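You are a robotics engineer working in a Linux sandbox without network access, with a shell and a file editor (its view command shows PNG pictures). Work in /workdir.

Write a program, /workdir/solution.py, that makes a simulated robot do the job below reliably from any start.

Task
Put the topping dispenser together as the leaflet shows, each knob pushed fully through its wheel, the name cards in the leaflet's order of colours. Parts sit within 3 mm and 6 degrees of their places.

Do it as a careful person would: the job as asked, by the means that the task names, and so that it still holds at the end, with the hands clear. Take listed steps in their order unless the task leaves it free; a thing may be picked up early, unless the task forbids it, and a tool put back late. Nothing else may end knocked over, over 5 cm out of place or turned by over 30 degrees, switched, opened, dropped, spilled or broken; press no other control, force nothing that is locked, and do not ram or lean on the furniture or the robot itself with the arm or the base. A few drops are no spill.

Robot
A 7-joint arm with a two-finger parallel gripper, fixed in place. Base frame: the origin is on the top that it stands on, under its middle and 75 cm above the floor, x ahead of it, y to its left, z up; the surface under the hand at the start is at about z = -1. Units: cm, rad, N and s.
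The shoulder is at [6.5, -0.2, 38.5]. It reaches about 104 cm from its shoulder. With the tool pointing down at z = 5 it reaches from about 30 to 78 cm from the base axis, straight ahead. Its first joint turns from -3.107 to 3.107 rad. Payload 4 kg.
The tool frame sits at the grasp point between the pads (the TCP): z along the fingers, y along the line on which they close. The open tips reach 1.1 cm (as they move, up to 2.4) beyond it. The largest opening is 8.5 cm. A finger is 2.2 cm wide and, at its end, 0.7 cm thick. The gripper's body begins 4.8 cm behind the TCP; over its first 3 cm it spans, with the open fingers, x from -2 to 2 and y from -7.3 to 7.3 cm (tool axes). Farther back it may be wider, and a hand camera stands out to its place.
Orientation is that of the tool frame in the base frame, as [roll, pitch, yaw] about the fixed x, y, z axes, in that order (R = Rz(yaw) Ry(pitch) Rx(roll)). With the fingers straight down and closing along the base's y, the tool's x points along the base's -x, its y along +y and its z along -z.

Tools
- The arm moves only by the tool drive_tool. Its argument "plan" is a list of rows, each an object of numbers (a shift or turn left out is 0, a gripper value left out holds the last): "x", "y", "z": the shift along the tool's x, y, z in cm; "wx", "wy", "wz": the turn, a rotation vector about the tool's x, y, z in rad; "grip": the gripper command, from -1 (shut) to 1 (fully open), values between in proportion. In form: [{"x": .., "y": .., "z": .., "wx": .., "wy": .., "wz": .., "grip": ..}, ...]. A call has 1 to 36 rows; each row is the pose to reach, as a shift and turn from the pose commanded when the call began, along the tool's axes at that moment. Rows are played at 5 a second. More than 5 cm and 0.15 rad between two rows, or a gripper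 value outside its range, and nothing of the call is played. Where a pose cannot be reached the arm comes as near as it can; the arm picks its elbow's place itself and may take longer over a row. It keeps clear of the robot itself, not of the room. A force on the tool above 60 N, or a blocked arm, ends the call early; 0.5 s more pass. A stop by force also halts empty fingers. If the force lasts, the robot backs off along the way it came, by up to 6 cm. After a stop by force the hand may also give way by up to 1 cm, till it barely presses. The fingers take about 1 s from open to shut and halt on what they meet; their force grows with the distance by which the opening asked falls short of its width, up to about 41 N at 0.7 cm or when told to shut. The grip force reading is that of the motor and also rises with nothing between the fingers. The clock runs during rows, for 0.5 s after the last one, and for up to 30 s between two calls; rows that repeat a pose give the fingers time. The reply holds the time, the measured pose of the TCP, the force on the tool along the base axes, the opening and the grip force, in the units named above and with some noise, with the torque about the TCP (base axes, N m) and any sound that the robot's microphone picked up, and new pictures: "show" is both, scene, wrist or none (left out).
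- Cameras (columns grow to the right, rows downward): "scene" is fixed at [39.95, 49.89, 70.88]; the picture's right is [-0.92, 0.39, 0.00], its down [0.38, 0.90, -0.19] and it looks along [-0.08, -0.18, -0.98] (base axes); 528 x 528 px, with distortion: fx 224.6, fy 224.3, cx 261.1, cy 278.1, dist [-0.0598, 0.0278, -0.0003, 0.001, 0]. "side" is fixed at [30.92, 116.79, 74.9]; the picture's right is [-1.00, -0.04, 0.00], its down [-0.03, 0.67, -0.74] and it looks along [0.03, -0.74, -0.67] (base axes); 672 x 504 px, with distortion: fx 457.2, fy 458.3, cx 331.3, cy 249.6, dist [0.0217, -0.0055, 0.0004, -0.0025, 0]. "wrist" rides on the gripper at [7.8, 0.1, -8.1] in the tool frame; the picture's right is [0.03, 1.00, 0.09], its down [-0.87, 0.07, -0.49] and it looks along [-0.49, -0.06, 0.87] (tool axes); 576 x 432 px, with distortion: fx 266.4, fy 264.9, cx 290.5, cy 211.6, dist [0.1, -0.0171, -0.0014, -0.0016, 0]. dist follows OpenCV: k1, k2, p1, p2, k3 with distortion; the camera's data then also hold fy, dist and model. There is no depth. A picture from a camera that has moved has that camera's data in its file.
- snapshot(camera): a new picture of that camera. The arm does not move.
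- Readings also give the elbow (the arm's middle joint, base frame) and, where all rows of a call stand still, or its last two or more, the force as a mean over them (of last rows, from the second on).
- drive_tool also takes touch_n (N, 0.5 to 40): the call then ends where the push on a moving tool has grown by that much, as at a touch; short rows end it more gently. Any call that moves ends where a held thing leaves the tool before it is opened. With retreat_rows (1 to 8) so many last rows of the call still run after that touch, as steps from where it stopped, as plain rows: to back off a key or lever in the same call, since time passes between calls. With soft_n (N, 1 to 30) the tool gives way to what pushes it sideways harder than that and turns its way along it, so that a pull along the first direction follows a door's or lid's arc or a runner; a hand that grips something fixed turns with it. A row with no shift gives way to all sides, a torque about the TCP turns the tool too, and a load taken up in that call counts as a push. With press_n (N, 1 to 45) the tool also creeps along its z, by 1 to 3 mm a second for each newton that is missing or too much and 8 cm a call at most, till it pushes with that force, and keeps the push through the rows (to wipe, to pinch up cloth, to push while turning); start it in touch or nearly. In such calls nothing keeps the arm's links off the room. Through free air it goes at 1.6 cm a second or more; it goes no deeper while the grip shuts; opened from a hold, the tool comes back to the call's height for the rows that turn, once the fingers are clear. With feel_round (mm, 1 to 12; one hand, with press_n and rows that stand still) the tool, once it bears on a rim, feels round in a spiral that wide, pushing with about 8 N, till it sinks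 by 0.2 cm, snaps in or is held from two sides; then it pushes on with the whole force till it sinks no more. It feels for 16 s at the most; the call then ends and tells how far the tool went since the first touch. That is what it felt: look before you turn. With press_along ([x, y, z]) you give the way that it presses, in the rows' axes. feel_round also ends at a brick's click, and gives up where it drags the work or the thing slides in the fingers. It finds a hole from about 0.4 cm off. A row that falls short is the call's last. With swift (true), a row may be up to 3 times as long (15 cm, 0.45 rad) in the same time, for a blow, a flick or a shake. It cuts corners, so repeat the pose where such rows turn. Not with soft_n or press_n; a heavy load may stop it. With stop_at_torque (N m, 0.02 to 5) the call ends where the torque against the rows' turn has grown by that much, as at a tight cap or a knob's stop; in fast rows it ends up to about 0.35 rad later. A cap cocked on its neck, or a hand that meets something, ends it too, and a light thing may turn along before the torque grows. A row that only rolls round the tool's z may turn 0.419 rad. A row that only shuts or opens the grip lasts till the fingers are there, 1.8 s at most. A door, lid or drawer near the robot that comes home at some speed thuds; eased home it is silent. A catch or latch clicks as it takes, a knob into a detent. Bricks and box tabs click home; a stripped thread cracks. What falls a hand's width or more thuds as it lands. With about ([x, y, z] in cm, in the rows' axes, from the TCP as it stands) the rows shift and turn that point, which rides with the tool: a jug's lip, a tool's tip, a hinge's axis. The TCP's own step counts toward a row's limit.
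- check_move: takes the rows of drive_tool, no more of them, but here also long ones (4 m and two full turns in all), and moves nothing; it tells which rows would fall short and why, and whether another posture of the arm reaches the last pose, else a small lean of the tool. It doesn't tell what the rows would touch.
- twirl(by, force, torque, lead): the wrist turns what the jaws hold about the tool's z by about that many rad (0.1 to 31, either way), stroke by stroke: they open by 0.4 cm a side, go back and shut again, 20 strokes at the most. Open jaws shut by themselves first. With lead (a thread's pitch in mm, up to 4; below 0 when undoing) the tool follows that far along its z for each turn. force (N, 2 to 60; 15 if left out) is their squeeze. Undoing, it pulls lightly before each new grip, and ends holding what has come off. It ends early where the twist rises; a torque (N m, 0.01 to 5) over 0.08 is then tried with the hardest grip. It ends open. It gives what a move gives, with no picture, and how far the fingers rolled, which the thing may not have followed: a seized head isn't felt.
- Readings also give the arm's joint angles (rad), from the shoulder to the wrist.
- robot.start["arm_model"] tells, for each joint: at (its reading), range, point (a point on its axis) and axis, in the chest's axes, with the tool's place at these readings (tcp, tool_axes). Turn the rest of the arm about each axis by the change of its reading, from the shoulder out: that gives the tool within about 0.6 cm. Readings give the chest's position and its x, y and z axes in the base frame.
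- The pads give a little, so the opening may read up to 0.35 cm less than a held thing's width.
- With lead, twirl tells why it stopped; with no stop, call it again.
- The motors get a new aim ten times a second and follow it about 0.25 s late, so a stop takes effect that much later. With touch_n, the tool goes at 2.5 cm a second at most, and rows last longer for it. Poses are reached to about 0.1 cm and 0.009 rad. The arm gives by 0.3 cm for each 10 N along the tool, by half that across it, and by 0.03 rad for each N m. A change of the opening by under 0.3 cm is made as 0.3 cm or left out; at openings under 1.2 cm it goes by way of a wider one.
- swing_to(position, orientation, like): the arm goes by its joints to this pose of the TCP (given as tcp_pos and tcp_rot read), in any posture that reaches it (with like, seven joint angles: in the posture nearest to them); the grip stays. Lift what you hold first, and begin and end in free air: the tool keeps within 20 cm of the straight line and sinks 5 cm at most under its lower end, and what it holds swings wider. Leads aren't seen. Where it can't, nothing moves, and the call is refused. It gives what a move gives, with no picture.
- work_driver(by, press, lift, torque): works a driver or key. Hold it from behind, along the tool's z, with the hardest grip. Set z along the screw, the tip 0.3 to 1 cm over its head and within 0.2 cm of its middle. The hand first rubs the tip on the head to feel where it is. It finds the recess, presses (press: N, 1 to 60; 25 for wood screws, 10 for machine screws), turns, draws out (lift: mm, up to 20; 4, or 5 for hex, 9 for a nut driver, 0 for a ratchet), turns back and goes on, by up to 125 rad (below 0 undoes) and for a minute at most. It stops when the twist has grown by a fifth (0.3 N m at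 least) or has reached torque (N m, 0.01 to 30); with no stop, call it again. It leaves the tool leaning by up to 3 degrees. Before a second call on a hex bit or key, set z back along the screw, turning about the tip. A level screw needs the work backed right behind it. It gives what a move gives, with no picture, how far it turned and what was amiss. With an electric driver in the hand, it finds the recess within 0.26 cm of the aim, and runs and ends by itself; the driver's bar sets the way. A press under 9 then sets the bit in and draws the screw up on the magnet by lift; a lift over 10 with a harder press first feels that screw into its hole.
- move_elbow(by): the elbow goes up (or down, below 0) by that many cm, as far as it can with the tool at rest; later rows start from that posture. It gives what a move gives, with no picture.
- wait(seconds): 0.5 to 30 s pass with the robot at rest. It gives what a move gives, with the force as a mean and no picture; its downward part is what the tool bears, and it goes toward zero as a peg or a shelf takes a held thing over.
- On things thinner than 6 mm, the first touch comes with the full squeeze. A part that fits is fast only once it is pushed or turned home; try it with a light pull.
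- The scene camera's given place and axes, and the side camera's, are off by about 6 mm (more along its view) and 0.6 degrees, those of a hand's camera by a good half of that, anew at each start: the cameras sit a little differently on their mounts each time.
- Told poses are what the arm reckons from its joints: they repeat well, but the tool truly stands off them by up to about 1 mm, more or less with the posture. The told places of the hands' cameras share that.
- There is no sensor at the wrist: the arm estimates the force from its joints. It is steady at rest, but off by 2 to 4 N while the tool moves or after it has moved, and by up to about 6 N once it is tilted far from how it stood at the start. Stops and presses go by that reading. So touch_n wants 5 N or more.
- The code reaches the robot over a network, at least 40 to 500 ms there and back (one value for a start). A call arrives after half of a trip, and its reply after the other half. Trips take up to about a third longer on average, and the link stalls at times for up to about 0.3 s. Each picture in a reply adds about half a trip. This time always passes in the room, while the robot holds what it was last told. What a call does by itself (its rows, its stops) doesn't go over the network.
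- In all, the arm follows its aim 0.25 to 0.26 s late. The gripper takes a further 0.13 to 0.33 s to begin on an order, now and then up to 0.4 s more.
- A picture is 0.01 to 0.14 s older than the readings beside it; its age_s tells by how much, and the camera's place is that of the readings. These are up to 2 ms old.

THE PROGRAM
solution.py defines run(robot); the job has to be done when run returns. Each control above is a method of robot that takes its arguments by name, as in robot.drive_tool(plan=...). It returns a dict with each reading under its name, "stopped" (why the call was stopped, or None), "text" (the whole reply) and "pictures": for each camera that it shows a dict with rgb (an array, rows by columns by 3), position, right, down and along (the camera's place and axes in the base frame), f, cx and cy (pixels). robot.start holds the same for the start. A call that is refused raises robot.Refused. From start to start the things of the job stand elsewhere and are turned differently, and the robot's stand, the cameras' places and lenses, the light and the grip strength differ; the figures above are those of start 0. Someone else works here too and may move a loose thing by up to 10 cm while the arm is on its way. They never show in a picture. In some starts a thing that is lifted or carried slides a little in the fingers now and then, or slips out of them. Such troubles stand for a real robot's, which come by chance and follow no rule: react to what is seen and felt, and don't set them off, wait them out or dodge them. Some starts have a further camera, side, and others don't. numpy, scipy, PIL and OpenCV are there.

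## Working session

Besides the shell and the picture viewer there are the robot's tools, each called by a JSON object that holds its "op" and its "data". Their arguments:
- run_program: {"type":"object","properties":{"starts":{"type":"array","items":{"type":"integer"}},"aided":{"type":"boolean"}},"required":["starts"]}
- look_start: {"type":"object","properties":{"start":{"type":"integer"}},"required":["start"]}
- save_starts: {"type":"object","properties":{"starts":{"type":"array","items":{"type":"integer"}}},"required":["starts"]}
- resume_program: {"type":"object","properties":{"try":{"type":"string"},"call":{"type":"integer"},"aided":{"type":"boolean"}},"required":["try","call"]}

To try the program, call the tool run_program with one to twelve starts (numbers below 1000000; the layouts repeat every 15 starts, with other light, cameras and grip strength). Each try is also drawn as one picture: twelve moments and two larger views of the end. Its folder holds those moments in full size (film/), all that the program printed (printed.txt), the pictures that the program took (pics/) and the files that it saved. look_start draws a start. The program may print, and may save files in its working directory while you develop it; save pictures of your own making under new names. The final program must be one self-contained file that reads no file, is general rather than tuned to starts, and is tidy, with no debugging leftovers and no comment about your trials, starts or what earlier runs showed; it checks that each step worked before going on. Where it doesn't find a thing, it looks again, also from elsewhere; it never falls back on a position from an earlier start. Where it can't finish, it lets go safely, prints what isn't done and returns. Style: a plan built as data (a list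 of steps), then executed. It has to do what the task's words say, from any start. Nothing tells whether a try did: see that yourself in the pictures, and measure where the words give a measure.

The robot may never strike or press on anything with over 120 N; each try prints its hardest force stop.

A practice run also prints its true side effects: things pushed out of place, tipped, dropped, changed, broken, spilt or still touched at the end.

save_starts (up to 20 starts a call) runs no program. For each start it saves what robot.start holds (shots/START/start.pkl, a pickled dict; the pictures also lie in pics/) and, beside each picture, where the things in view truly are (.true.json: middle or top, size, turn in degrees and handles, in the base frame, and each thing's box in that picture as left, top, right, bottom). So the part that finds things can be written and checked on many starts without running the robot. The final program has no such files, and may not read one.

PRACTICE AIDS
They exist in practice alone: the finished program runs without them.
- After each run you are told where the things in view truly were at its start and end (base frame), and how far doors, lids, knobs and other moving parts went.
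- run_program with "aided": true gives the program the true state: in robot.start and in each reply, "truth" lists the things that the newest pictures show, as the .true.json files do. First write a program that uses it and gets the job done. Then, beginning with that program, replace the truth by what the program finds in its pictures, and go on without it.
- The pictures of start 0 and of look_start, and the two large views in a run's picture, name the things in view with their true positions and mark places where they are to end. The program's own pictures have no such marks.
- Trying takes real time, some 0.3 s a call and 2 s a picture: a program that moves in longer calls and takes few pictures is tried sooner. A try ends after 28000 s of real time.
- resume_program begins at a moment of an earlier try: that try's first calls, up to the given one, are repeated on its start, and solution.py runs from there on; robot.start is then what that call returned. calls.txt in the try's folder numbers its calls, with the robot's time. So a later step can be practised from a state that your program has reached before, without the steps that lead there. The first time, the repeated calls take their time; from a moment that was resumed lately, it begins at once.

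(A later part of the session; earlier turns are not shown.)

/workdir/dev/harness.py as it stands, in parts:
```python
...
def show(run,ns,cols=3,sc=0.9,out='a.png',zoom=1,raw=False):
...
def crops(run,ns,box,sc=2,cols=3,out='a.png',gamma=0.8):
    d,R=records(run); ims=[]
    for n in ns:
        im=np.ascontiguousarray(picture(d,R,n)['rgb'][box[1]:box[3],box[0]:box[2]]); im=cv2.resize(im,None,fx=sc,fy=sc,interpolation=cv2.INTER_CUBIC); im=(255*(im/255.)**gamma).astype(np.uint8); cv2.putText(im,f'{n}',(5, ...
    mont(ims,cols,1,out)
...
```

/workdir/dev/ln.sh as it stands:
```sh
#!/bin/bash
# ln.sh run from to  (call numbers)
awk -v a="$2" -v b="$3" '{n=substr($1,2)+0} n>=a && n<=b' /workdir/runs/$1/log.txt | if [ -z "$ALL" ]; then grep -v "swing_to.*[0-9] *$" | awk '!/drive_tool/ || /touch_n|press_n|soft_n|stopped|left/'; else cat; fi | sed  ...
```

```bash
cd /workdir; W=170 dev/ln.sh 044_start50 236 300 | grep -v "snapshot\|^\[[0-9]* stand"; echo; W=170 dev/ln.sh 044_start38 500 570 | grep "push arm"
```

```text
[238 host 0.84 -0.02 0.03 0 / 0 0 -0.3
[238 measure wheel (right) 0.82 0.06 0.02 -0.03 / 0.1 16.2 -0.1
[238 STEP 8 knob (left) 22:51:31
[238 take knob [70.3 18.8 1.5] tilt 10 w 1.95
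[241 settle knob 0.84 -0.01 -0.05 0.01 / -1.4 -2.6 -0.6
[242 3 t9 [70.89 14.81 2.38] F [1.4, -1.8, -0.4] w 3.25 0 
[245 held 0.73 0.01 0 0 / 0.1 0.2 0.1
[250 held 0.68 0 0 0 / 0.1 -0.1 -0.0
[250 host 0.74 -0.03 -0.03 0 / 0 0 0.0
[251 3 t9 [ 30.02 -16.84 12.3 ] F [-0.3, -2.2, 0.2] w 1.88 35.6 
[252 held 0.68 0 0 0 / 0.1 -0.3 -0.1
[252 host 0.71 0.01 0.01 0 / 0 0 0.0
[254 held 0.71 0.01 -0.01 0 / 0 -0.3 -0.1
[254 host 0.72 0.01 -0.04 0 / -0.1 0 0.0
[254 drive tilt 10
[256 push arm -4.99 short 5.14 lean 0.2 kink 0.5 dip 0.5 F 4 give 0.12 Fz 5 w 1.88 head [1.8 1.39]
[258 push arm -4.95 short 5.12 lean 0.5 kink 0.9 dip 0 F 8 give 0.43 Fz 3 w 1.88 head [1.78 1.42]
[260 push arm -4.94 short 5.13 lean 0.9 kink 1.5 dip 0 F 10 give 0.60 Fz 5 w 1.88 head [1.76 1.45]
[262 push arm -4.91 short 5.12 lean 1.1 kink 1.8 dip 0 F 10 give 0.62 Fz 5 w 1.88 head [1.75 1.48]
[264 push arm -4.87 short 5.13 lean 1.6 kink 2.2 dip 0.2 F 10 give 0.58 Fz 4 w 1.88 head [1.73 1.51]
[266 push arm -4.85 short 5.13 lean 1.6 kink 2.2 dip 0.5 F 12 give 0.65 Fz 5 w 1.88 head [1.71 1.53]
[268 push arm -4.84 short 5.11 lean 1.5 kink 1.7 dip 0.9 F 11 give 0.69 Fz 6 w 1.88 head [1.7 1.56]
[270 push arm -4.88 short 5.08 lean 0.4 kink 0.5 dip 1.0 F 11 give 0.73 Fz 6 w 1.93 head [1.71 1.57]
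[272 push arm -4.82 short 5.09 lean 1.3 kink 1.8 dip 0.5 F 11 give 0.68 Fz 5 w 1.93 head [1.69 1.58]
[274 push arm -4.82 short 5.08 lean 0.9 kink 1.6 dip 0.7 F 12 give 0.74 Fz 7 w 1.93 head [1.68 1.59]
[276 push arm -4.79 short 5.07 lean 1.1 kink 1.8 dip 0.7 F 13 give 0.73 Fz 6 w 1.93 head [1.68 1.6 ]
[277 driven 5.1/0/0 5.1/1/1 5.1/1/2 5.1/1/2 5.1/2/2 5.1/2/2 5.1/1/2 5.1/0/0 5.1/1/2 5.1/1/2 5.1/1/2
[282 host 0.3 0 0 -0.01 / 0.9 0 0.0
[282 measure knob (left) 0.68 -0.02 -5.79 -1.08 / 13.5 -1.2 -0.9
[285 host 0.29 0 0 0 / 0 0 -0.0
[285 measure knob (left) 0.68 -0.03 -5.80 -1.10 / 13.8 0.1 -0.6
[287 host 0.32 0 0 0 / 0 0 -0.0
[287 measure knob (left) 0.68 -0.03 -5.79 -1.11 / 13.8 0.9 -0.6
[287 take knob [ 28.3 -12.7 10.3] tilt 17 w 1.95
[290 settle knob 0.74 0.05 -0.05 0 / -1.8 -2.6 0.2
[291 3 t9 [ 29.61 -16.61 10.4 ] F [1.3, -1.8, -0.1] w 3.08 0.2 
[297 held 0.6 -0.11 0.01 0.20 / 0.1 -0.5 -0.1
[297 host 0.13 0 0 0 / 0 0 0.0
[298 3 t9 [ 29.82 -16.75 12.6 ] F [1.2, -2.9, -2.0] w 1.88 32.3 
[299 held 0.66 0 0 0 / 0 -0.3 -0.0
[299 host 0.13 0 0 0 / 0 0 -0.0

[507 push arm -5.08 short 5.19 lean 1.4 kink 1.7 dip 0.5 F 3 give 0.06 Fz 1 w 1.88 head [1.9 1.1]
[509 push arm -4.80 short 4.90 lean 1.8 kink 2.1 dip 0.6 F 3 give 0.12 Fz 3 w 1.88 head [1.9 1.1]
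[511 push arm -4.47 short 4.61 lean 2.5 kink 3.1 dip 0.9 F 3 give 0.14 Fz 3 w 1.91 head [1.91 1.08]
[513 push arm -4.25 short 4.41 lean 2.5 kink 2.0 dip 1.7 F 7 give 0.28 Fz 5 w 1.91 head [1.9 1.06]
[515 push arm -3.97 short 4.15 lean 2.8 kink 2.6 dip 2.0 F 5 give 0.31 Fz 4 w 1.91 head [1.92 1.01]
[517 push arm -3.68 short 3.86 lean 2.4 kink 2.0 dip 2.5 F 7 give 0.31 Fz 7 w 1.91 head [1.93 0.93]
[519 push arm -3.43 short 3.60 lean 2.7 kink 2.5 dip 2.7 F 8 give 0.34 Fz 7 w 1.91 head [1.94 0.88]
[521 push arm -3.19 short 3.34 lean 2.7 kink 1.9 dip 3.2 F 6 give 0.36 Fz 7 w 1.95 head [1.92 0.78]
[523 push arm -2.93 short 3.12 lean 3.3 kink 1.8 dip 3.4 F 8 give 0.33 Fz 8 w 1.91 head [1.88 0.66]
[525 push arm -2.69 short 2.92 lean 4.0 kink 1.7 dip 3.6 F 9 give 0.35 Fz 4 w 1.91 head [1.86 0.57]
[527 push arm -2.43 short 2.64 lean 4.0 kink 0.6 dip 3.7 F 8 give 0.34 Fz 7 w 1.88 head [1.83 0.49]
[529 push arm -2.18 short 2.43 lean 4.7 kink 1.8 dip 3.3 F 7 give 0.34 Fz 5 w 1.88 head [1.9 0.39]
[531 push arm -1.94 short 2.24 lean 6.2 kink 1.1 dip 3.4 F 9 give 0.36 Fz 5 w 1.88 head [2.05 0.39]
[533 push arm -1.79 short 2.14 lean 6.8 kink 1.9 dip 3.3 F 4 give 0.21 Fz 4 w 1.88 head [2.06 0.3 ]
[535 push arm -1.66 short 2.04 lean 7.4 kink 2.0 dip 3.5 F 6 give 0.21 Fz 2 w 1.88 head [2.07 0.21]
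[537 push arm -1.52 short 1.94 lean 7.9 kink 2.3 dip 3.7 F 5 give 0.21 Fz 3 w 1.88 head [2.03 0.1 ]
[539 push arm -1.38 short 1.84 lean 8.4 kink 1.8 dip 4.1 F 3 give 0.20 Fz 3 w 1.88 head [2.02 0.03]
[541 push arm -1.24 short 1.67 lean 7.9 kink 0.6 dip 4.2 F 5 give 0.20 Fz 4 w 1.85 head [ 2. -0.04]
[543 push arm -1.11 short 1.66 lean 8.6 kink 5.0 dip 3.8 F 2 give 0.21 Fz 4 w 1.85 head [ 2.18 -0.01]
[545 push arm -1.04 short 1.54 lean 8.8 kink 3.7 dip 5.5 F 5 give 0.27 Fz 7 w 1.85 head [ 2.21 -0.11]
[547 push arm -1.03 short 1.50 lean 9.3 kink 3.2 dip 6.6 F 6 give 0.31 Fz 5 w 1.85 head [ 2.24 -0.13]
[549 push arm -1.03 short 1.49 lean 10.0 kink 3.5 dip 7.5 F 6 give 0.32 Fz 7 w 1.85 head [ 2.25 -0.12]
[551 push arm -1.00 short 1.40 lean 8.2 kink 1.2 dip 8.0 F 7 give 0.29 Fz 5 w 1.85 head [ 2.24 -0.12]
[553 push arm -0.93 short 1.34 lean 8.0 kink 1.2 dip 7.8 F 4 give 0.24 Fz 6 w 1.85 head [ 2.22 -0.09]
[555 push arm -0.91 short 1.32 lean 9.3 kink 2.3 dip 7.7 F 6 give 0.30 Fz 7 w 1.88 head [ 2.2 -0.05]
[557 push arm -0.98 short 1.22 lean 6.5 kink -0.1 dip 8.0 F 8 give 0.39 Fz 10 w 1.91 head [ 2.12 -0.24]
[559 push arm -0.98 short 1.09 lean 4.5 kink -0.9 dip 7.2 F 7 give 0.40 Fz 6 w 1.91 head [ 2.12 -0.34]
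[561 push arm -0.91 short 0.97 lean 3.2 kink -0.9 dip 6.0 F 6 give 0.33 Fz 8 w 1.88 head [ 2.11 -0.35]
```

```bash
cd /workdir/dev; python - <<'E'
from harness import *
show('044_start50',[252,254,276,('044_start52',219),('044_start52',221),('044_start52',223)],3,1.0,zoom=2.5,raw=True)
E
grep -n "measure wheel\|measure chute" /workdir/runs/044_start50/log.txt | head -12; grep -i "wheel\|chute\|knob" /workdir/runs/044_start50/printed.txt | head -30; ls /workdir/runs/044_start50
```

```text
121:[126 349s]   measure chute (left) 0.88 0.01 0.00 -0.01 / 0.1 -0.1 -0.2
147:[146 394s]   measure chute (middle) 0.85 0.04 -0.00 0.01 / -0.1 0.1 -0.2
176:[169 452s]   measure chute (right) 0.83 -0.00 -0.06 0.02 / -0.0 -0.1 -0.1
211:[193 510s]   measure wheel (left) 0.81 0.06 -0.04 -0.02 / -0.0 5.5 0.3
247:[218 565s]   measure wheel (middle) 0.63 -0.03 -0.06 -0.03 / -0.1 -5.2 -0.6
276:[238 616s]   measure wheel (right) 0.82 0.06 0.02 -0.03 / 0.1 16.2 -0.1
433:[343 930s]   measure chute (left) 0.07 0.06 -0.25 0.45 / -5.7 0.5 0.6
436:[345 937s]   measure chute (left) 0.1 0.15 0.04 1.16 / 1.0 4.4 4.3
439:[347 942s]   measure chute (left) 0.08 -0.02 0.01 0.03 / -0.2 0.9 -0.3
443:[350 950s]   measure chute (left) 0.08 0.55 -0.96 0.95 / -8.1 -11.4 -1.0
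446:[352 961s]   measure chute (left) 0.06 0.02 -0.01 0.03 / -0.7 0.3 -0.2
449:[354 966s]   measure chute (left) 0.06 0.06 0.01 0.02 / -0.7 0.1 0.1
[314] knob (left): its tip didn't find the hole
[347] chute (left): it doesn't show in its place
[395] chute (left): it doesn't sit in its place
[445] knob (left): no grasp brings it there
[458] knob (left): no grasp brings it there
[471] knob (left): no grasp brings it there
[484] knob (left): no grasp brings it there
[493] knob (middle): no grasp brings it there
[510] chute (middle): it doesn't sit in its place
[541] knob (middle): no grasp brings it there
[554] knob (middle): no grasp brings it there
[567] knob (middle): no grasp brings it there
[576] knob (right): no grasp brings it there
[590] knob (right): no grasp brings it there
[603] knob (right): no grasp brings it there
[616] knob (right): no grasp brings it there
Not done: knob (left): no grasp brings it there.
Not done: knob (middle): no grasp brings it there.
Not done: knob (right): no grasp brings it there.
calls.txt
film
film.png
log.txt
mine
pics
printed.txt
rec.pkl
solution.py
```

View /workdir/v/a.png

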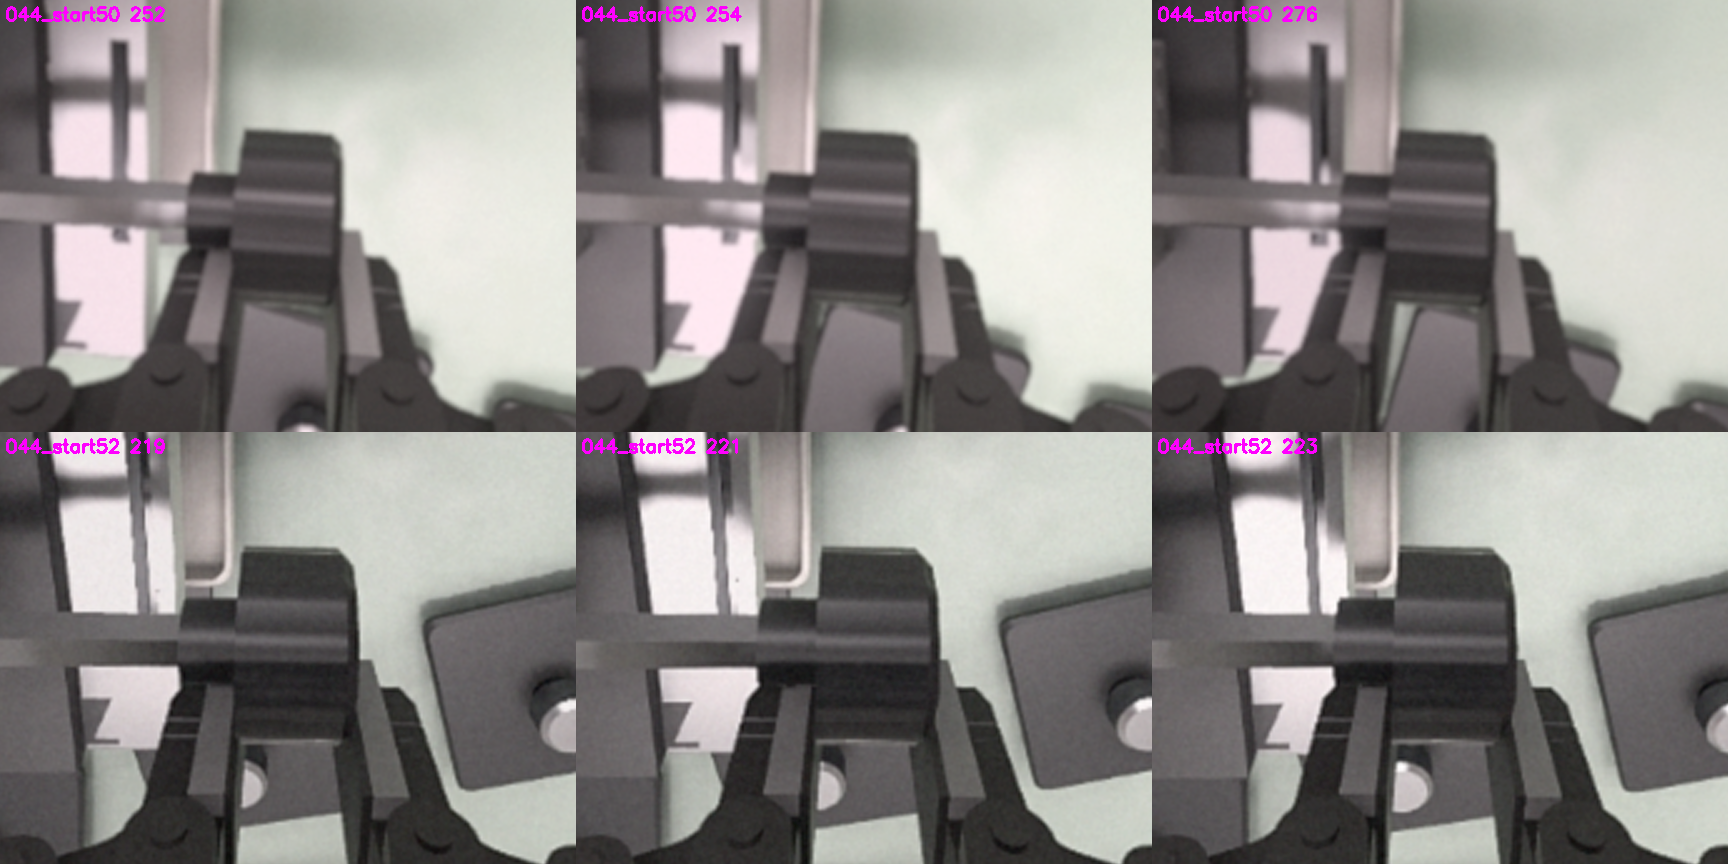

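```bash
cd /workdir/dev; python - <<'E'
from harness import *
crops('044_start50',[252,254,262,276],(0,130,240,310),3.2,2)
E
for r in 042_start50 044_start46 044_start51 044_start52 044_start53; do echo $r; grep "push arm" /workdir/runs/$r/log.txt | awk '$7>4.2' | sed 's/  */ /g' | cut -d' ' -f1,6-19 | head -14; done
```

```text
042_start50
[374 short 5.37 lean 0.2 kink -2.2 dip 4.5 F 5 give 0.26
[376 short 5.11 lean 0.0 kink -1.8 dip 4.5 F 7 give 0.33
[378 short 5.10 lean -0.0 kink -2.2 dip 4.5 F 10 give 0.59
[380 short 5.10 lean -0.0 kink -2.1 dip 4.5 F 10 give 0.60
[382 short 5.10 lean -0.0 kink -2.0 dip 4.5 F 9 give 0.62
[384 short 5.08 lean 0.1 kink -1.7 dip 4.5 F 7 give 0.33
[386 short 5.09 lean -0.1 kink -2.0 dip 4.5 F 11 give 0.67
[388 short 5.09 lean -0.0 kink -1.9 dip 4.5 F 11 give 0.68
[390 short 5.09 lean -0.0 kink -1.8 dip 4.5 F 7 give 0.34
[392 short 5.09 lean -0.1 kink -2.2 dip 4.5 F 11 give 0.68
[394 short 5.09 lean -0.1 kink -2.0 dip 4.5 F 11 give 0.75
[421 short 5.09 lean 0.1 kink -1.9 dip 4.5 F 7 give 0.41
[423 short 5.08 lean 0.2 kink -1.7 dip 4.5 F 9 give 0.56
[425 short 5.08 lean 0.3 kink -1.6 dip 4.5 F 9 give 0.60
044_start46
[284 short 5.10 lean -0.1 kink -0.1 dip 0.5 F 3 give 0.12 Fz 1
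[286 short 4.73 lean 0.3 kink 0.6 dip -0.0 F 1 give 0.06 Fz 1
[288 short 4.54 lean 2.4 kink 2.9 dip 0.0 F 4 give 0.13 Fz -1
[290 short 4.26 lean 1.4 kink 1.5 dip 0.7 F 6 give 0.21 Fz 2
[414 short 5.20 lean 0.2 kink 0.1 dip 0.5 F 4 give 0.13 Fz 0
[416 short 5.00 lean 0.8 kink 0.8 dip -0.0 F 5 give 0.21 Fz 1
[418 short 4.63 lean 0.7 kink 0.9 dip 0.0 F 6 give 0.21 Fz 1
[420 short 4.42 lean 1.8 kink 1.7 dip 0.0 F 6 give 0.29 Fz 2
[422 short 4.25 lean 2.6 kink 2.8 dip 0.1 F 9 give 0.37 Fz 2
044_start51
[1098 short 5.20 lean -0.0 kink 0.3 dip 0.5 F 4 give 0.15 Fz 2
[1100 short 4.94 lean 0.7 kink 1.9 dip 0.0 F 7 give 0.19 Fz 1
[1102 short 4.64 lean 0.6 kink 1.9 dip 0.2 F 6 give 0.20 Fz 2
[1104 short 4.41 lean 0.6 kink 1.4 dip 0.4 F 7 give 0.33 Fz 2
[1106 short 4.21 lean 1.7 kink 2.8 dip 0.4 F 9 give 0.33 Fz 5
[1337 short 5.18 lean -0.0 kink 0.7 dip 0.5 F 5 give 0.13 Fz 1
[1339 short 4.94 lean 0.6 kink 2.2 dip 0.1 F 7 give 0.18 Fz 2
[1341 short 4.62 lean 0.2 kink 1.5 dip 0.4 F 9 give 0.23 Fz 3
[1343 short 4.38 lean 0.6 kink 2.0 dip 0.4 F 8 give 0.31 Fz 3
044_start52
[221 short 5.05 lean 0.0 kink 0.8 dip 0.5 F 2 give 0.18 Fz 1
[223 short 4.71 lean 0.1 kink 1.7 dip 0.2 F 2 give 0.18 Fz -0
[225 short 4.49 lean 1.4 kink 2.9 dip 0.3 F 3 give 0.20 Fz 1
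[227 short 4.24 lean 1.5 kink 2.4 dip 0.9 F 4 give 0.30 Fz 2
[323 short 5.13 lean 0.2 kink 1.2 dip 0.5 F 4 give 0.17 Fz 1
[325 short 4.72 lean 0.1 kink 1.6 dip 0.3 F 3 give 0.10 Fz -0
[327 short 4.52 lean 1.4 kink 2.8 dip 0.4 F 5 give 0.14 Fz 1
[329 short 4.34 lean 1.7 kink 2.7 dip 1.0 F 7 give 0.31 Fz 3
[421 short 5.16 lean 0.2 kink 1.1 dip 0.5 F 3 give 0.06 Fz 1
[423 short 4.84 lean 0.3 kink 1.3 dip 0.3 F 3 give 0.12 Fz -0
[425 short 4.53 lean 0.9 kink 2.0 dip 0.2 F 3 give 0.07 Fz -1
[427 short 4.36 lean 1.5 kink 2.0 dip 0.5 F 6 give 0.22 Fz 2
044_start53
[225 short 5.06 lean 0.0 kink 0.3 dip 0.5 F 4 give 0.18 Fz 2
[227 short 4.72 lean 0.4 kink 1.6 dip -0.0 F 3 give 0.12 Fz 1
[229 short 4.51 lean 2.0 kink 3.3 dip 0.0 F 3 give 0.16 Fz 1
[231 short 4.36 lean 2.2 kink 3.0 dip 1.0 F 6 give 0.34 Fz 4
[341 short 5.14 lean 0.3 kink 0.7 dip 0.5 F 2 give 0.12 Fz -0
[343 short 4.74 lean 1.4 kink 3.1 dip 0.1 F 1 give -0.04 Fz -1
[345 short 4.59 lean 2.1 kink 2.8 dip 0.9 F 4 give 0.19 Fz 0
[347 short 4.33 lean 1.4 kink 2.2 dip 1.6 F 5 give 0.28 Fz 2
[432 short 5.16 lean 1.2 kink 1.9 dip 0.5 F 3 give 0.10 Fz -0
[434 short 4.86 lean 2.1 kink 3.1 dip 0.7 F 4 give 0.10 Fz 2
[436 short 4.59 lean 2.3 kink 3.2 dip 1.5 F 5 give 0.15 Fz 2
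[438 short 4.35 lean 2.6 kink 3.2 dip 2.3 F 7 give 0.25 Fz 4
```

View /workdir/v/a.png

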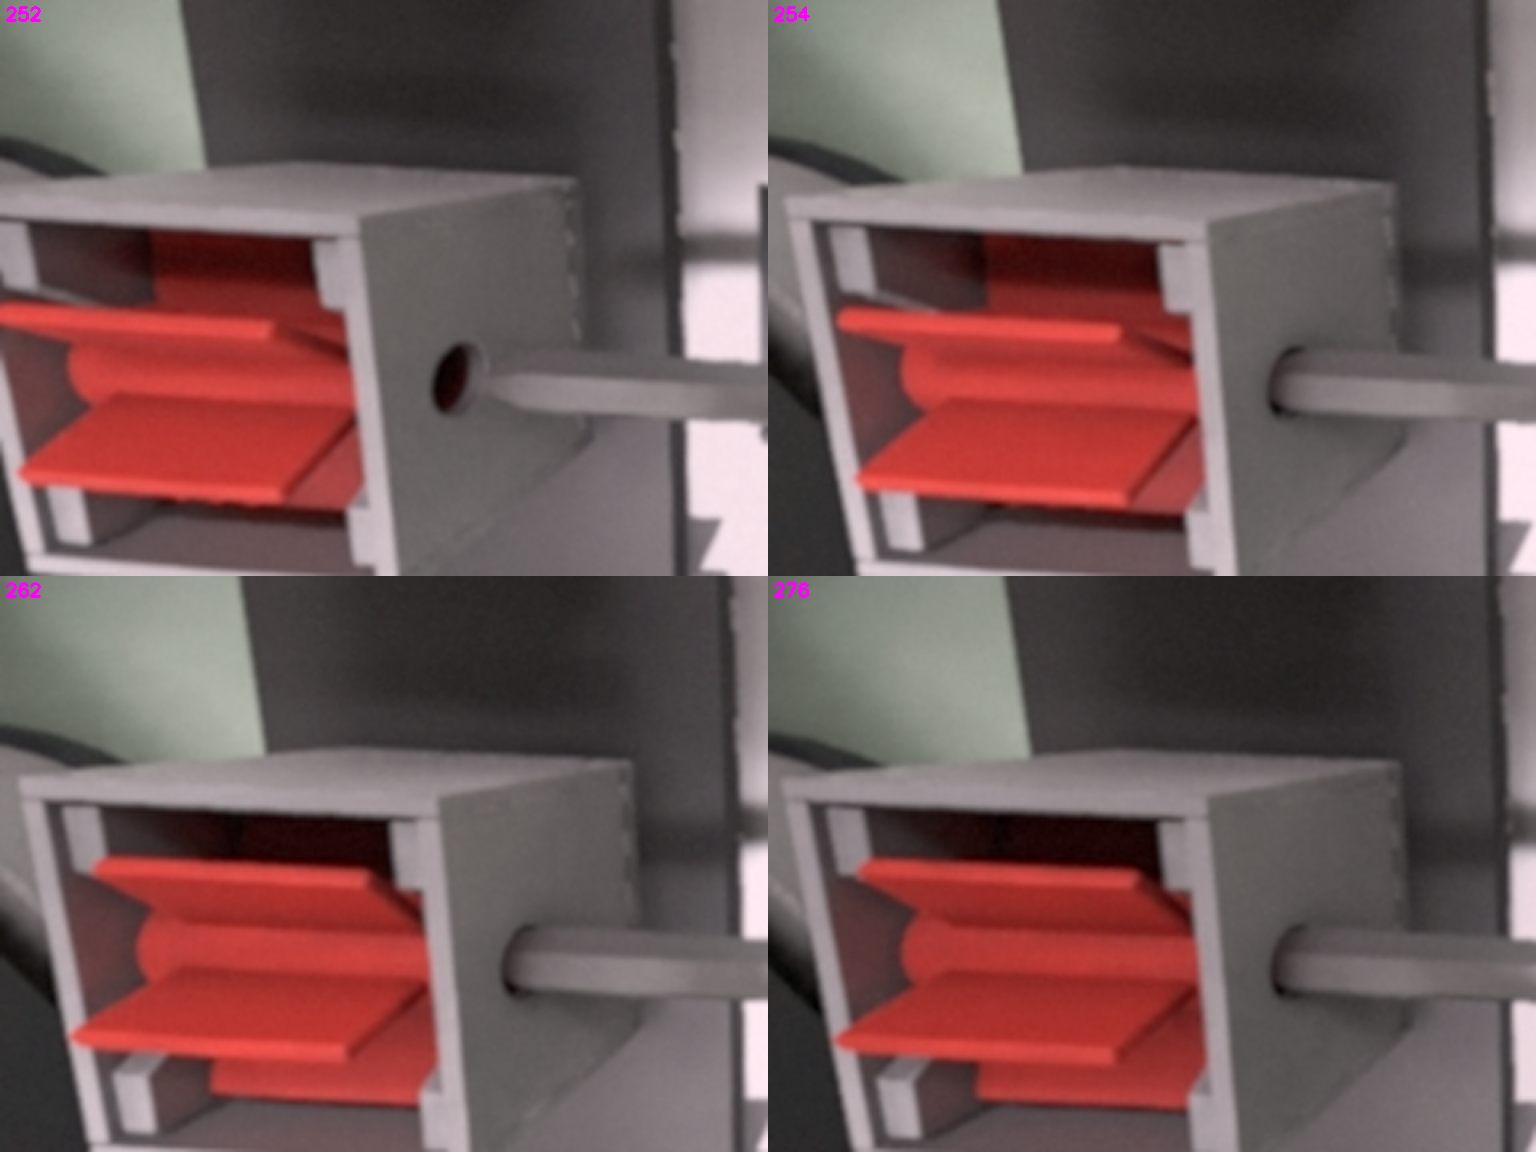

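```bash
cd /workdir; W=150 dev/ln.sh 044_start38 561 585 | grep -v "snapshot"; echo; W=150 dev/ln.sh 044_start45 563 590 | grep -v "snapshot\|stand"; cd dev; python - <<'E'
from harness import *
show('044_start38',[531,549,561,567,570,('044_start45',573)],3,1.0,raw=True)
E
```

```text
[561 stand 0.66 0.03 0.03 0 / 0 0.0 -0.1
[561 push arm -0.91 short 0.97 lean 3.2 kink -0.9 dip 6.0 F 6 give 0.33 Fz 8 w 1.88 head [ 2.11 -0.35]
[562 driven 5.2/1/2 4.9/2/2 4.6/3/3 4.4/2/2 4.2/3/3 3.9/2/2 3.6/3/2 3.3/3/2 3.1/3/2 2.9/4/2 2.6/4/1 2.4/5/2 2.2/6/1 2.1/7/2 2.0/7/2 1.9/8/2 1.8/8/2 1.
[568 stand 0.85 -0.06 -0.06 0 / 0 0.0 0.3
[568 host 0.28 0 0.01 -0.14 / 2.9 -0.4 0.0
[568 measure knob (right) 0.35 0.12 -1.25 0 / -1.0 1.5 -0.8
[571 stand 0.82 -0.06 0 0 / 0 0 -0.0
[571 host 0.33 0 0 0 / 0 0 0.0
[571 measure knob (right) 0.54 0.66 -1.20 0.02 / 1.3 3.1 -1.9
[573 stand 0.83 0.02 0 0 / 0 0.0 -0.0
[573 host 0.32 0 0 0 / 0 0 -0.0
[573 measure knob (right) 0.44 0.68 -1.19 0.08 / 2.1 1.4 -3.8
[573 take knob [22.2 36.6 12.1] tilt 2 w 1.95
[576 settle knob 0.56 0.12 0.02 0.01 / 3.8 0.4 4.3
[577 3 t9 [26.07 36.48 13.09] F [-0.7, 1.0, 3.7] w 3.17 0.4 
[583 TROUBLE in see_stand the stand isn't where it was
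[583 lay_down [48.4 32.8 1. ]

[563 push arm -0.68 short 1.32 lean 8.8 kink 2.6 dip 8.0 F 5 give 0.25 Fz 7 w 1.83 head [ 2.23 -0.36]
[565 push arm -0.73 short 1.19 lean 6.2 kink 0.2 dip 8.0 F 7 give 0.37 Fz 9 w 1.89 head [ 2.23 -0.36]
[567 push arm -0.73 short 1.02 lean 4.3 kink -1.2 dip 7.3 F 7 give 0.37 Fz 8 w 1.89 head [ 2.23 -0.36]
[568 driven 5.2/1/1 4.9/1/2 4.6/2/3 4.4/3/3 4.1/3/3 3.8/2/3 3.6/2/2 3.3/2/1 3.1/3/2 2.9/3/1 2.6/4/1 2.4/5/2 2.2/6/2 2.2/7/3 2.1/7/3 2.0/7/3 2.0/7/3 1.
[575 2 t15 [31.88 29.75 20.65] F [0.4, 3.2, 1.8] w 2.11 0 
[576 host 0.2 0.01 0.02 -0.27 / 4.1 -1.0 0.0
[576 measure knob (right) 0.31 0.50 -1.21 -0.05 / 1.0 -0.2 -4.3
[581 2 t15 [21.28 47.21 20.62] F [-0.3, 1.9, -0.7] w 2.11 0.2 
[582 host 0.32 0 0 0 / 0 0 -0.0
[582 measure knob (right) 0.41 0.47 -1.29 -0.30 / 4.1 1.6 0.4
[584 host 0.31 0 0 0 / 0 0 0.0
[584 measure knob (right) 0.5 0.83 -1.23 0.15 / -1.6 -0.7 1.2
[584 take knob [27. 39.4 11.3] tilt 2 w 1.95
[587 settle knob 0.69 -0.23 0 0.01 / 0.2 0.2 1.2
[588 3 t9 [30.7 38.14 12.76] F [-0.6, 0.4, 4.3] w 3.13 0.1 Traceback (most recent call last):
  File "<stdin>", line 2, in <module>
  File "/workdir/dev/harness.py", line 88, in show
    h,v=scene_at(r,n); P=h.bench.parts+[h.held]*bool(h.held)
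        ~~~~~~~~^^^^^
  File "/workdir/dev/harness.py", line 79, in scene_at
    d,R=records(run); h,S=load_state(f'{d}/mine/{n:03d}.pkl'); p=picture(d,R,n)
                          ~~~~~~~~~~^^^^^^^^^^^^^^^^^^^^^^^^^
  File "/workdir/dev/harness.py", line 12, in load_state
    S=pickle.load(open(f,'rb')); B=Bench(); B.parts=[Part(KINDS[n],p) for n,p,_,_ in S['parts']]; B.table=S['table']; B.spots=S.get('spots',[]); B.foreign=S.get('foreign',B.foreign)
                  ~~~~^^^^^^^^
FileNotFoundError: [Errno 2] No such file or directory: '/workdir/runs/044_start38/mine/567.pkl'
```

```bash
cd /workdir/dev; python - <<'E'
from harness import *
show('044_start38',[507,531,549,561,568,571],3,1.0,raw=True)
E
```

```text
(no output)
```

View /workdir/v/a.png

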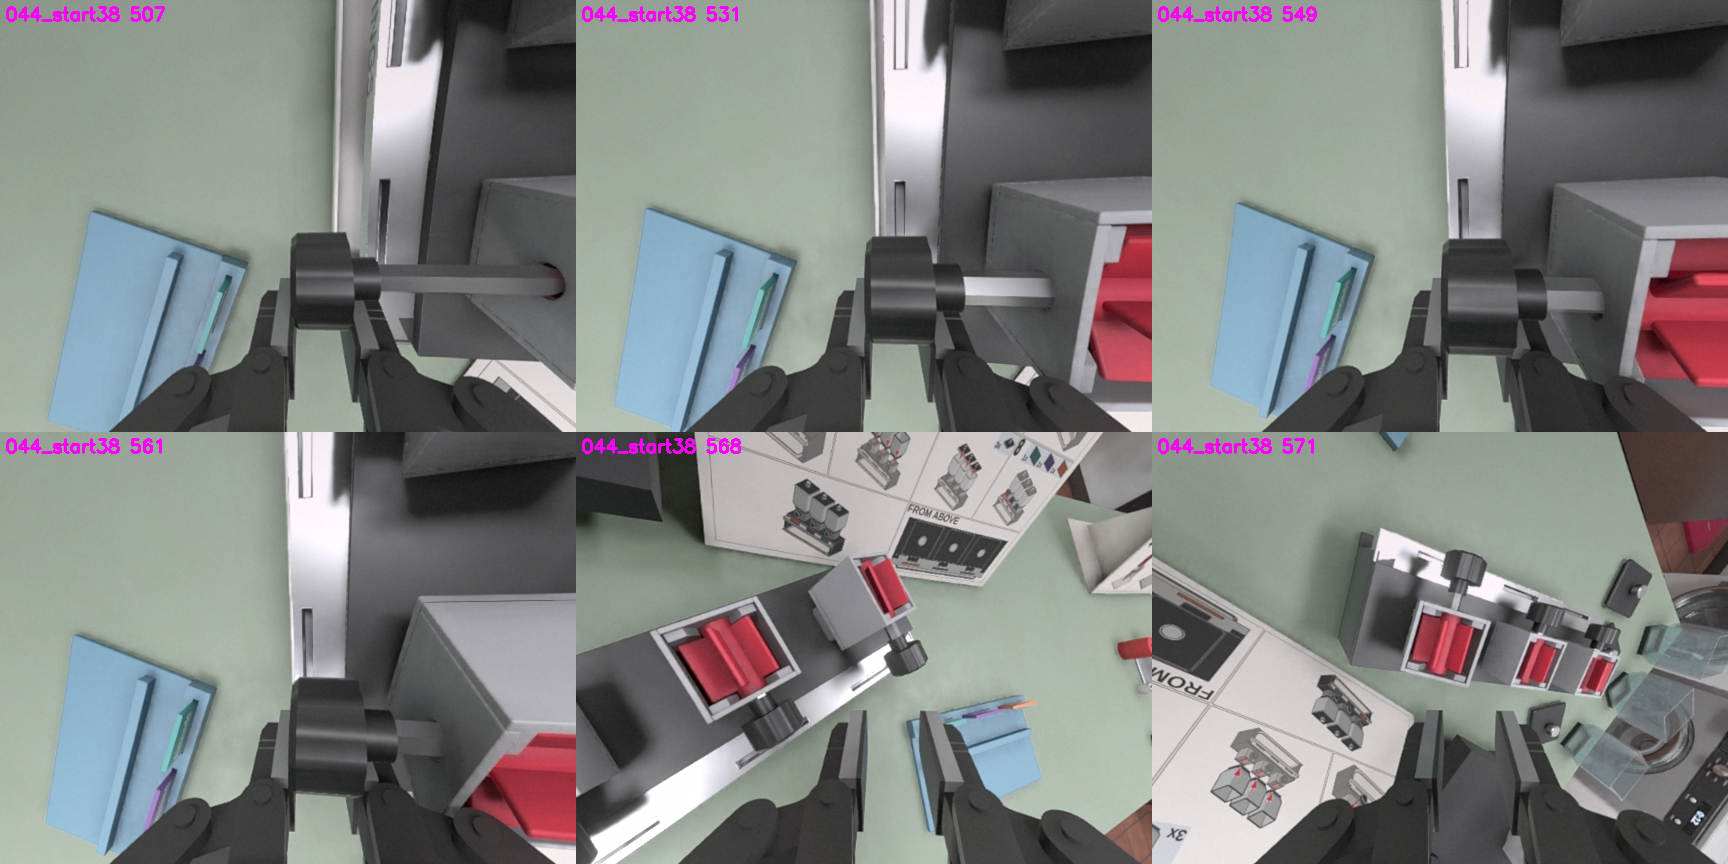

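```bash
cd /workdir; W=170 dev/ln.sh 044_start45 310 385 | grep "push arm\|measure\|take\|settle"; echo; W=170 dev/ln.sh 044_start46 325 340 | grep -v "snapshot\|stand"; ALL=1 W=170 dev/ln.sh 044_start46 476 484 | grep -v "snapshot\|stand"; sed -n 85,122p src/c_parts.py
```

```text
[312 measure knob (left) 0.71 -0.08 -1.07 -0.06 / 5.1 -0.7 -1.2
[315 measure knob (left) 0.71 -0.11 -1.08 -0.14 / 2.3 -0.9 0.1
[317 measure knob (left) 0.72 -0.11 -1.06 -0.14 / 2.6 -0.5 -0.0
[317 take knob [31.1 18.1 11.2] tilt 2 w 1.95
[320 settle knob 0.72 -0.10 -0.08 0.01 / -2.3 -0.4 1.9
[325 push arm -1.04 short 1.03 lean 0.2 kink -0.4 dip 2.5 F 5 give 0.28 Fz 1 w 1.92 head [0.03 3.1 ]
[327 push arm -0.82 short 0.79 lean 0.1 kink 0.9 dip 1.5 F 7 give 0.38 Fz 3 w 1.92 head [0.03 3.14]
[329 push arm -0.56 short 0.53 lean 0.1 kink 1.3 dip 1.2 F 6 give 0.34 Fz 4 w 1.92 head [0.02 3.17]
[331 push arm -0.42 short 0.45 lean 0.6 kink 1.1 dip 1.2 F 9 give 0.47 Fz 4 w 1.92 head [0.04 3.19]
[333 push arm -0.38 short 0.46 lean 1.2 kink 1.8 dip 0.9 F 9 give 0.55 Fz 6 w 1.92 head [0.04 3.17]
[335 push arm -0.36 short 0.45 lean 1.7 kink 2.0 dip 1.1 F 10 give 0.60 Fz 5 w 1.92 head [0.02 3.15]
[337 push arm -0.36 short 0.45 lean 1.7 kink 1.9 dip 1.3 F 11 give 0.64 Fz 3 w 1.92 head [-0.01 3.12]
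[339 push arm -0.34 short 0.44 lean 1.7 kink 2.2 dip 1.5 F 11 give 0.62 Fz 4 w 1.92 head [-0.01 3.12]
[341 push arm -0.33 short 0.44 lean 2.0 kink 2.4 dip 1.9 F 11 give 0.67 Fz 3 w 1.92 head [-0.04 3.1 ]
[343 push arm -0.35 short 0.43 lean 1.7 kink 2.2 dip 2.3 F 12 give 0.72 Fz 5 w 1.92 head [-0.05 3.09]
[345 push arm -0.30 short 0.42 lean 1.7 kink 1.9 dip 2.7 F 14 give 0.66 Fz 7 w 1.92 head [-0.05 3.1 ]
[347 push arm -0.34 short 0.42 lean 1.5 kink 1.9 dip 2.9 F 12 give 0.75 Fz 7 w 1.92 head [-0.05 3.12]
[349 push arm -0.34 short 0.43 lean 1.3 kink 1.9 dip 3.1 F 12 give 0.74 Fz 8 w 1.92 head [-0.05 3.13]
[351 push arm -0.33 short 0.40 lean 1.2 kink 2.0 dip 3.3 F 13 give 0.74 Fz 8 w 1.92 head [-0.03 3.14]
[361 measure knob (left) 0.56 0 -0.40 -0.12 / 5.2 5.4 -2.7
[364 measure knob (left) 0.58 -0.04 -0.40 -0.09 / 4.8 5.8 -1.3
[366 measure knob (left) 0.62 -0.05 -0.38 -0.08 / 6.1 4.9 -1.2
[366 take knob [30.3 17.9 11.2] tilt 6 w 1.95
[369 settle knob 0.68 -0.20 -0.03 -0.02 / -1.2 1.5 3.0
[374 push arm -0.29 short 0.32 lean 0.6 kink -1.7 dip 2.5 F 5 give 0.26 Fz 3 w 1.92 head [0.01 3.19]
[376 push arm -0.09 short 0.14 lean 1.0 kink 0.4 dip 0.6 F 7 give 0.40 Fz 1 w 1.92 head [0.02 3.19]
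[378 push arm 0.03 short 0.03 lean 0.4 kink 1.5 dip -2.0 F 7 give 0.48 Fz 2 w 1.92 head [0.04 3.24]
[380 push arm 0.07 short 0.03 lean 0.6 kink 1.3 dip -2.0 F 8 give 0.56 Fz 5 w 1.92 head [0.04 3.27]

[325 host 0.85 -0.05 -0.02 -0.01 / 0.7 0 -0.0
[325 measure knob (left) 0.62 0.02 -1.03 -0.14 / 1.5 -1.3 0.8
[328 host 0.84 0 0.02 0 / 0 0.0 -0.0
[328 measure knob (left) 0.64 0 -1.03 -0.17 / 1.9 -2.7 2.3
[331 host 0.83 -0.01 0 0 / 0 0.0 -0.0
[331 measure knob (left) 0.66 -0.01 -1.04 -0.18 / 1.5 -1.7 2.1
[331 take knob [28.2 11.3 11.8] tilt 10 w 1.95
[334 settle knob 0.73 -0.01 -0.15 -0.01 / -2.3 -1.4 3.7
[335 3 t9 [31.66 11.73 15.02] F [1.1, -4.0, -1.2] w 2.99 0 
[337 drive tilt 10
[338 25 [31.39 10.35 14.94] F [2.3, -5.7, -0.3] w 1.01 0.1 stopped in row 9: the held thing left the tool; the commanded pose is now the measured one
[338 TROUBLE in drive it slipped out of the fingers
[476 swing_to 0 [32.88 23.16 21.85] F [1.6, -3.8, -0.2] w 2.88 0 
[477 settle knob 0.78 0.10 -0.13 0.01 / -4.2 2.2 4.1
[478 3 t9 [32.57 22.35 15.1 ] F [-0.3, -4.8, -1.9] w 2.88 0 
[479 2 [32.56 22.37 15.11] F [0.5, -4.4, -1.3] w 1.01 0.2 
[480 2 [32.56 22.37 15.1 ] F [0.6, -4.6, -1.4] w 2.88 0 
[481 5 [32.2 23.94 21.96] F [-1.7, -2.7, -1.7] w 2.92 0.1 
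[481 TROUBLE in grip the fingers didn't close on it
[483 swing_to 0 [34.22 13.24 20.09] F [3.9, -2.9, 0.9] w 2.88 0 
[484 host 0.93 0.02 -0.15 0 / 0 0 0.0
[484 measure knob (middle) 0.74 0.07 -0.96 -0.12 / 4.5 0.7 -1.4
                  box(10.5, (-4.9, -4), (0.6, 1.8), BLUE)], 0.8)


def on_leaflet(pieces):
    return [piece.placed(LEAFLET_PAGE) for piece in pieces]


def leaflet_shape(x=20.7, y=(0, 30.2)):
    return Shape(on_leaflet([box(x, y, (-0.2, 0), WHITE, SHINY), box((1.3, 19.7), (3.1, 8), (0, 0.01), DARK)]), 0.8)


def tip_reach(opening):
    """How far the fingertips stand beyond the TCP."""
    return 1.1 + math.sqrt(32.66 - (opening / 2 - 0.62) ** 2) - math.sqrt(32.66 - (4.25 - 0.62) ** 2)


def fingers(opening):
    tip, half = tip_reach(opening), opening / 2
    pad = [(x * side, tip - z) for side in (-1, 1) for x, z in ((1.1, 3.75), (1.1, 0.45), (0.65, 0))]
    back = [(half + 0.65, tip - 0.4), (half + 1.35, tip - 1.1), (half + 1.35, tip - 4), (half + 0.65, tip - 4)]
    link = [(half - 0.1, tip - 3.8), (half + 1.4, tip - 3.8), (half + 3.1, tip - 4.6), (6.3 + half / 4.25, -7.5),
            (6.3 + half / 4.25, -9.5), (0.3, -9.5)]
    return mirrored([prism(pad, 1, (half, half + 0.65), (0.2, 0.2, 0.2)), prism(back, 0, 1.1, finish=VAGUE),
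                     prism(link, 0, 2, finish=VAGUE)], Y) + [box(2, 4, (-11, -4.8), finish=VAGUE)]


@functools.lru_cache(maxsize=None)
def finger_shape(opening):
    return Shape(fingers(opening), 0.25)


@functools.lru_cache(maxsize=None)
def hand_shape(opening):
    """The fingers, the gripper's body, its cameras and the wrist."""
    return Shape([Piece(piece.corners) for piece in fingers(opening)]
                 + [prism(polygon(4.0, 8), 2, (-16, -8.8)), prism(polygon(5.0, 8), 2, (-35, -16)),
                    box((3, 10.3), 1.8, (-12.5, -8.3)), box((3.5, 8), 4.6, (-17.5, -14.3)),
                    box((-5.6, -2.9), 2, (-12.6, -8.3))], 1.2)
```

```bash
cd /workdir; W=190 dev/ln.sh 044_start50 314 460 | grep -v "snapshot\|^\[[0-9]* stand\|settle\| t15 \|host"; echo; W=190 dev/ln.sh 044_start46 140 200 | grep -v "snapshot\|^\[[0-9]* stand\| t15 \|settle \(lid\|hopper\|.* card\|knob\|tray\)"
```

```text
[314 TROUBLE in advance its tip didn't find the hole
[314 lay_down [70.3 18.8 1.5]
[316 36 [40.49 -8.64 15.42] F [0.2, -1.4, -1.0] w 1.0 0.1 stopped in row 12: the held thing left the tool; the commanded pose is now the measured one
[316 TROUBLE in go it slipped out of the fingers
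[320 measure knob (left) 0.26 -0.45 -3.04 -0.07 / 2.9 0.1 -4.8
[323 measure knob (left) 0.18 0.14 -3.09 -0.14 / 3.4 -0.9 4.2
[325 measure knob (left) 0.13 0.22 -3.11 -0.04 / 4.2 -0.6 2.3
[325 look_again [ 29.9 -16.7 12.7]
[333 leads knob 4 [(0.68, [48.9, -9.7, 1.7]), (0.64, [49.0, -9.7, 0.9]), (0.64, [49.0, -9.7, 0.9])] cpu 245
[339 leads knob 5 [(0.71, [48.9, -9.7, 1.4]), (0.71, [48.9, -9.6, 1.4]), (0.69, [49.0, -9.6, 1.0])] cpu 259
[339 accept knob [48.9 -9.7 1.4] up [-0.77 0.14 0.62]
[339 STEP 9 chute (left) 22:59:04
[343 measure chute (left) 0.07 0.06 -0.25 0.45 / -5.7 0.5 0.6
[345 measure chute (left) 0.1 0.15 0.04 1.16 / 1.0 4.4 4.3
[347 measure chute (left) 0.08 -0.02 0.01 0.03 / -0.2 0.9 -0.3
[347 TROUBLE in advance it doesn't show in its place
[350 measure chute (left) 0.08 0.55 -0.96 0.95 / -8.1 -11.4 -1.0
[352 measure chute (left) 0.06 0.02 -0.01 0.03 / -0.7 0.3 -0.2
[354 measure chute (left) 0.06 0.06 0.01 0.02 / -0.7 0.1 0.1
[354 look_again [30.2 -7.9 20.5]
[362 leads chute 4 [(0.72, [43.1, -13.1, 2.7]), (0.4, [43.5, -12.8, 3.3]), (0.37, [9.3, -18.0, 1.3])] cpu 328
[368 leads chute 5 [(0.62, [43.0, -13.1, 2.7]), (0.62, [43.0, -13.1, 2.7]), (0.42, [42.7, -13.4, 2.8])] cpu 364
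[368 accept chute [ 43. -13.1 2.7] up [-0.01 -0.7 0.71]
[368 take chute [ 41.2 -14.5 0.3] tilt 15 w 5.6
[372 3 t9 [ 43.86 -12.53 4.24] F [-0.6, 0.5, 0.6] w 7.2 0.1 
[375 held 0.71 -0.04 0 -0.01 / 0 -0.9 -0.1
[382 held 0.63 -0.04 0.01 0.01 / 0.1 1.1 -0.2
[383 3 t9 [23.32 -8.29 13.51] F [0.5, 0.1, -1.5] w 5.6 35.9 
[384 held 0.66 -0.01 0 0.01 / 0 0 -0.0
[384 insert tilt 30 [23.31 -8.29 11.41]
[386 10 t8 [23.3 -8.26 11.49] F [0.8, -1.4, 4.3] w 5.6 35.5 
[386 inserted chute (left) probes 1 [0.02 0.03 0.08]
[391 measure chute (left) 0.81 -0.01 -0.12 0.57 / -9.9 0.1 -0.3
[393 measure chute (left) 0.8 -0.01 -0.10 0.52 / -10.1 -0.2 -0.1
[395 measure chute (left) 0.79 -0.02 -0.11 0.54 / -10.1 0 -0.0
[395 TROUBLE in advance it doesn't sit in its place
[395 look_again [30.7 -9.7 20. ]
[404 leads knob 4 [(0.73, [42.4, 11.8, 9.5]), (0.51, [41.4, 14.7, 9.5]), (0.48, [40.7, 13.5, 9.0])] cpu 413
[410 leads knob 5 [(0.43, [43.9, 7.8, 0.5]), (0.32, [44.3, 8.1, 1.3]), (0.31, [25.4, -13.8, 8.4])] cpu 452
[416 leads knob 5 [(0.26, [35.7, 18.3, 0.4]), (0.23, [35.6, 18.4, 0.4]), (-0.06, [41.6, 6.1, 5.4])] cpu 472
[422 leads knob 5 [(0.67, [18.6, -4.3, 9.4]), (0.58, [16.8, -1.6, 9.1]), (0.51, [23.5, -2.0, 9.0])] cpu 486
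[422 accept knob [18.6 -4.3 9.4] up [ 0.02 -0.01 1. ]
[422 take chute [23. -8. 6.8] tilt 20 w 5.6
[426 3 t9 [22.65 -7.67 11.95] F [0.7, -1.0, -0.7] w 7.15 0 
[429 held 0.72 -0.12 0.01 0.02 / 0.1 0.5 -0.0
[436 held 0.63 0.01 0 -0.01 / 0 0.1 0.0
[437 3 t9 [23.27 -8.3 13.53] F [1.9, -0.7, -1.8] w 5.6 36.7 
[438 held 0.68 0 0 0 / 0.1 0 -0.1
[438 insert tilt 31 [23.34 -8.29 11.41]
[440 10 t8 [23.31 -8.28 11.46] F [0.3, -1.5, 0.1] w 5.6 36.8 
[440 inserted chute (left) probes 1 [-0.01 0.03 0.05]
[445 measure chute (left) 0.9 0.01 -0.01 0.05 / -1.1 0 -0.1
[445 TROUBLE in advance no grasp brings it there
[445 look_again [18.6 -4.3 9.4]
[454 STEP 10 chute (left) 23:08:51
[458 measure chute (left) 0.84 0 -0.03 0.05 / -0.9 0.2 -0.1
[458 TROUBLE in advance no grasp brings it there
[458 look_again [18.6 -4.3 9.4]

[140 measure chute (right) 0.83 0.08 -0.03 0.02 / 0 0 -0.2
[140 STEP 5 wheel (left) 22:47:49
[140 take wheel [22.6 66.7 1.7] tilt 10 w 2.45
[143 settle wheel 0.81 0.03 -0.02 0 / -0.1 0.1 0.0
[144 3 t9 [22.86 66.61 5.02] F [2.6, -1.9, 1.0] w 3.96 0 
[147 TROUBLE in grip the fingers didn't close on it
[147 look_again [24. 66.2 11.9]
[156 leads wheel 4 [(0.97, [16.1, 63.2, 1.7]), (0.97, [16.1, 63.2, 1.7]), (0.96, [16.1, 63.3, 1.7])] cpu 135
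[156 accept wheel [16.1 63.2 1.7] up [-0. 0. 1.]
[156 STEP 6 chute (left) 22:48:25
[160 measure chute (left) 0.87 0.01 0.03 0 / -0.1 0.1 -0.1
[160 take wheel [16.1 63.2 1.7] tilt 10 w 2.45
[165 settle wheel 0.78 0.03 0.05 0.02 / -0.2 -0.2 0.1
[166 3 t9 [16.19 63.23 5.03] F [-1.2, -1.9, 0.1] w 3.96 0.1 
[169 held 0.62 -0.04 -0.01 0.01 / 0.3 -0.9 -0.2
[171 36 [24.3 42.63 21.92] F [-0.2, -3.5, 0.4] w 1.48 0 stopped in row 22: the held thing left the tool; the commanded pose is now the measured one
[171 TROUBLE in go it slipped out of the fingers
[172 look_again [24.3 42.6 21.9]
[180 settle stand 0.74 -0.05 -0.05 0.01 / -0.1 0.1 0.1
[180 leads wheel 4 [(0.95, [27.6, 41.9, 2.1]), (0.94, [27.6, 41.9, 2.0]), (0.89, [27.6, 41.9, 2.0])] cpu 148
[180 accept wheel [27.6 41.9 2.1] up [0. 1. 0.]
[180 STEP 7 chute (left) 22:49:22
[184 measure chute (left) 0.85 0.02 0 0.04 / 0 -0.2 0.0
[184 take wheel [53.4 56.4 1.7] tilt 10 w 2.45
[187 settle wheel 0.84 -0.05 -0.01 0 / 0 -0.1 0.1
[188 3 t9 [53.15 56.4 5.16] F [-0.7, -3.9, -1.4] w 3.96 0.1 
[191 held 0.64 -0.04 0.02 0.01 / -0.2 -0.4 0.1
[196 held 0.65 0 0 0 / -0.1 0 0.1
[196 host 0.79 0.02 0.02 -0.01 / 0 0 -0.1
[197 3 t9 [26.09 11.59 19.27] F [4.2, -2.9, -0.3] w 2.52 39.6 
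[198 held 0.57 0 0 0 / 0 0.1 -0.0
[198 host 0.76 0 0.01 0 / 0 0.0 0.0
[198 insert tilt 10 [26.16 11.59 15.19]
[200 20 t8 [26.09 11.6 15.17] F [1.3, -4.3, -0.3] w 2.52 39.7 
[200 inserted wheel (left) probes 1 [-0. 0.07 -0.02]
```

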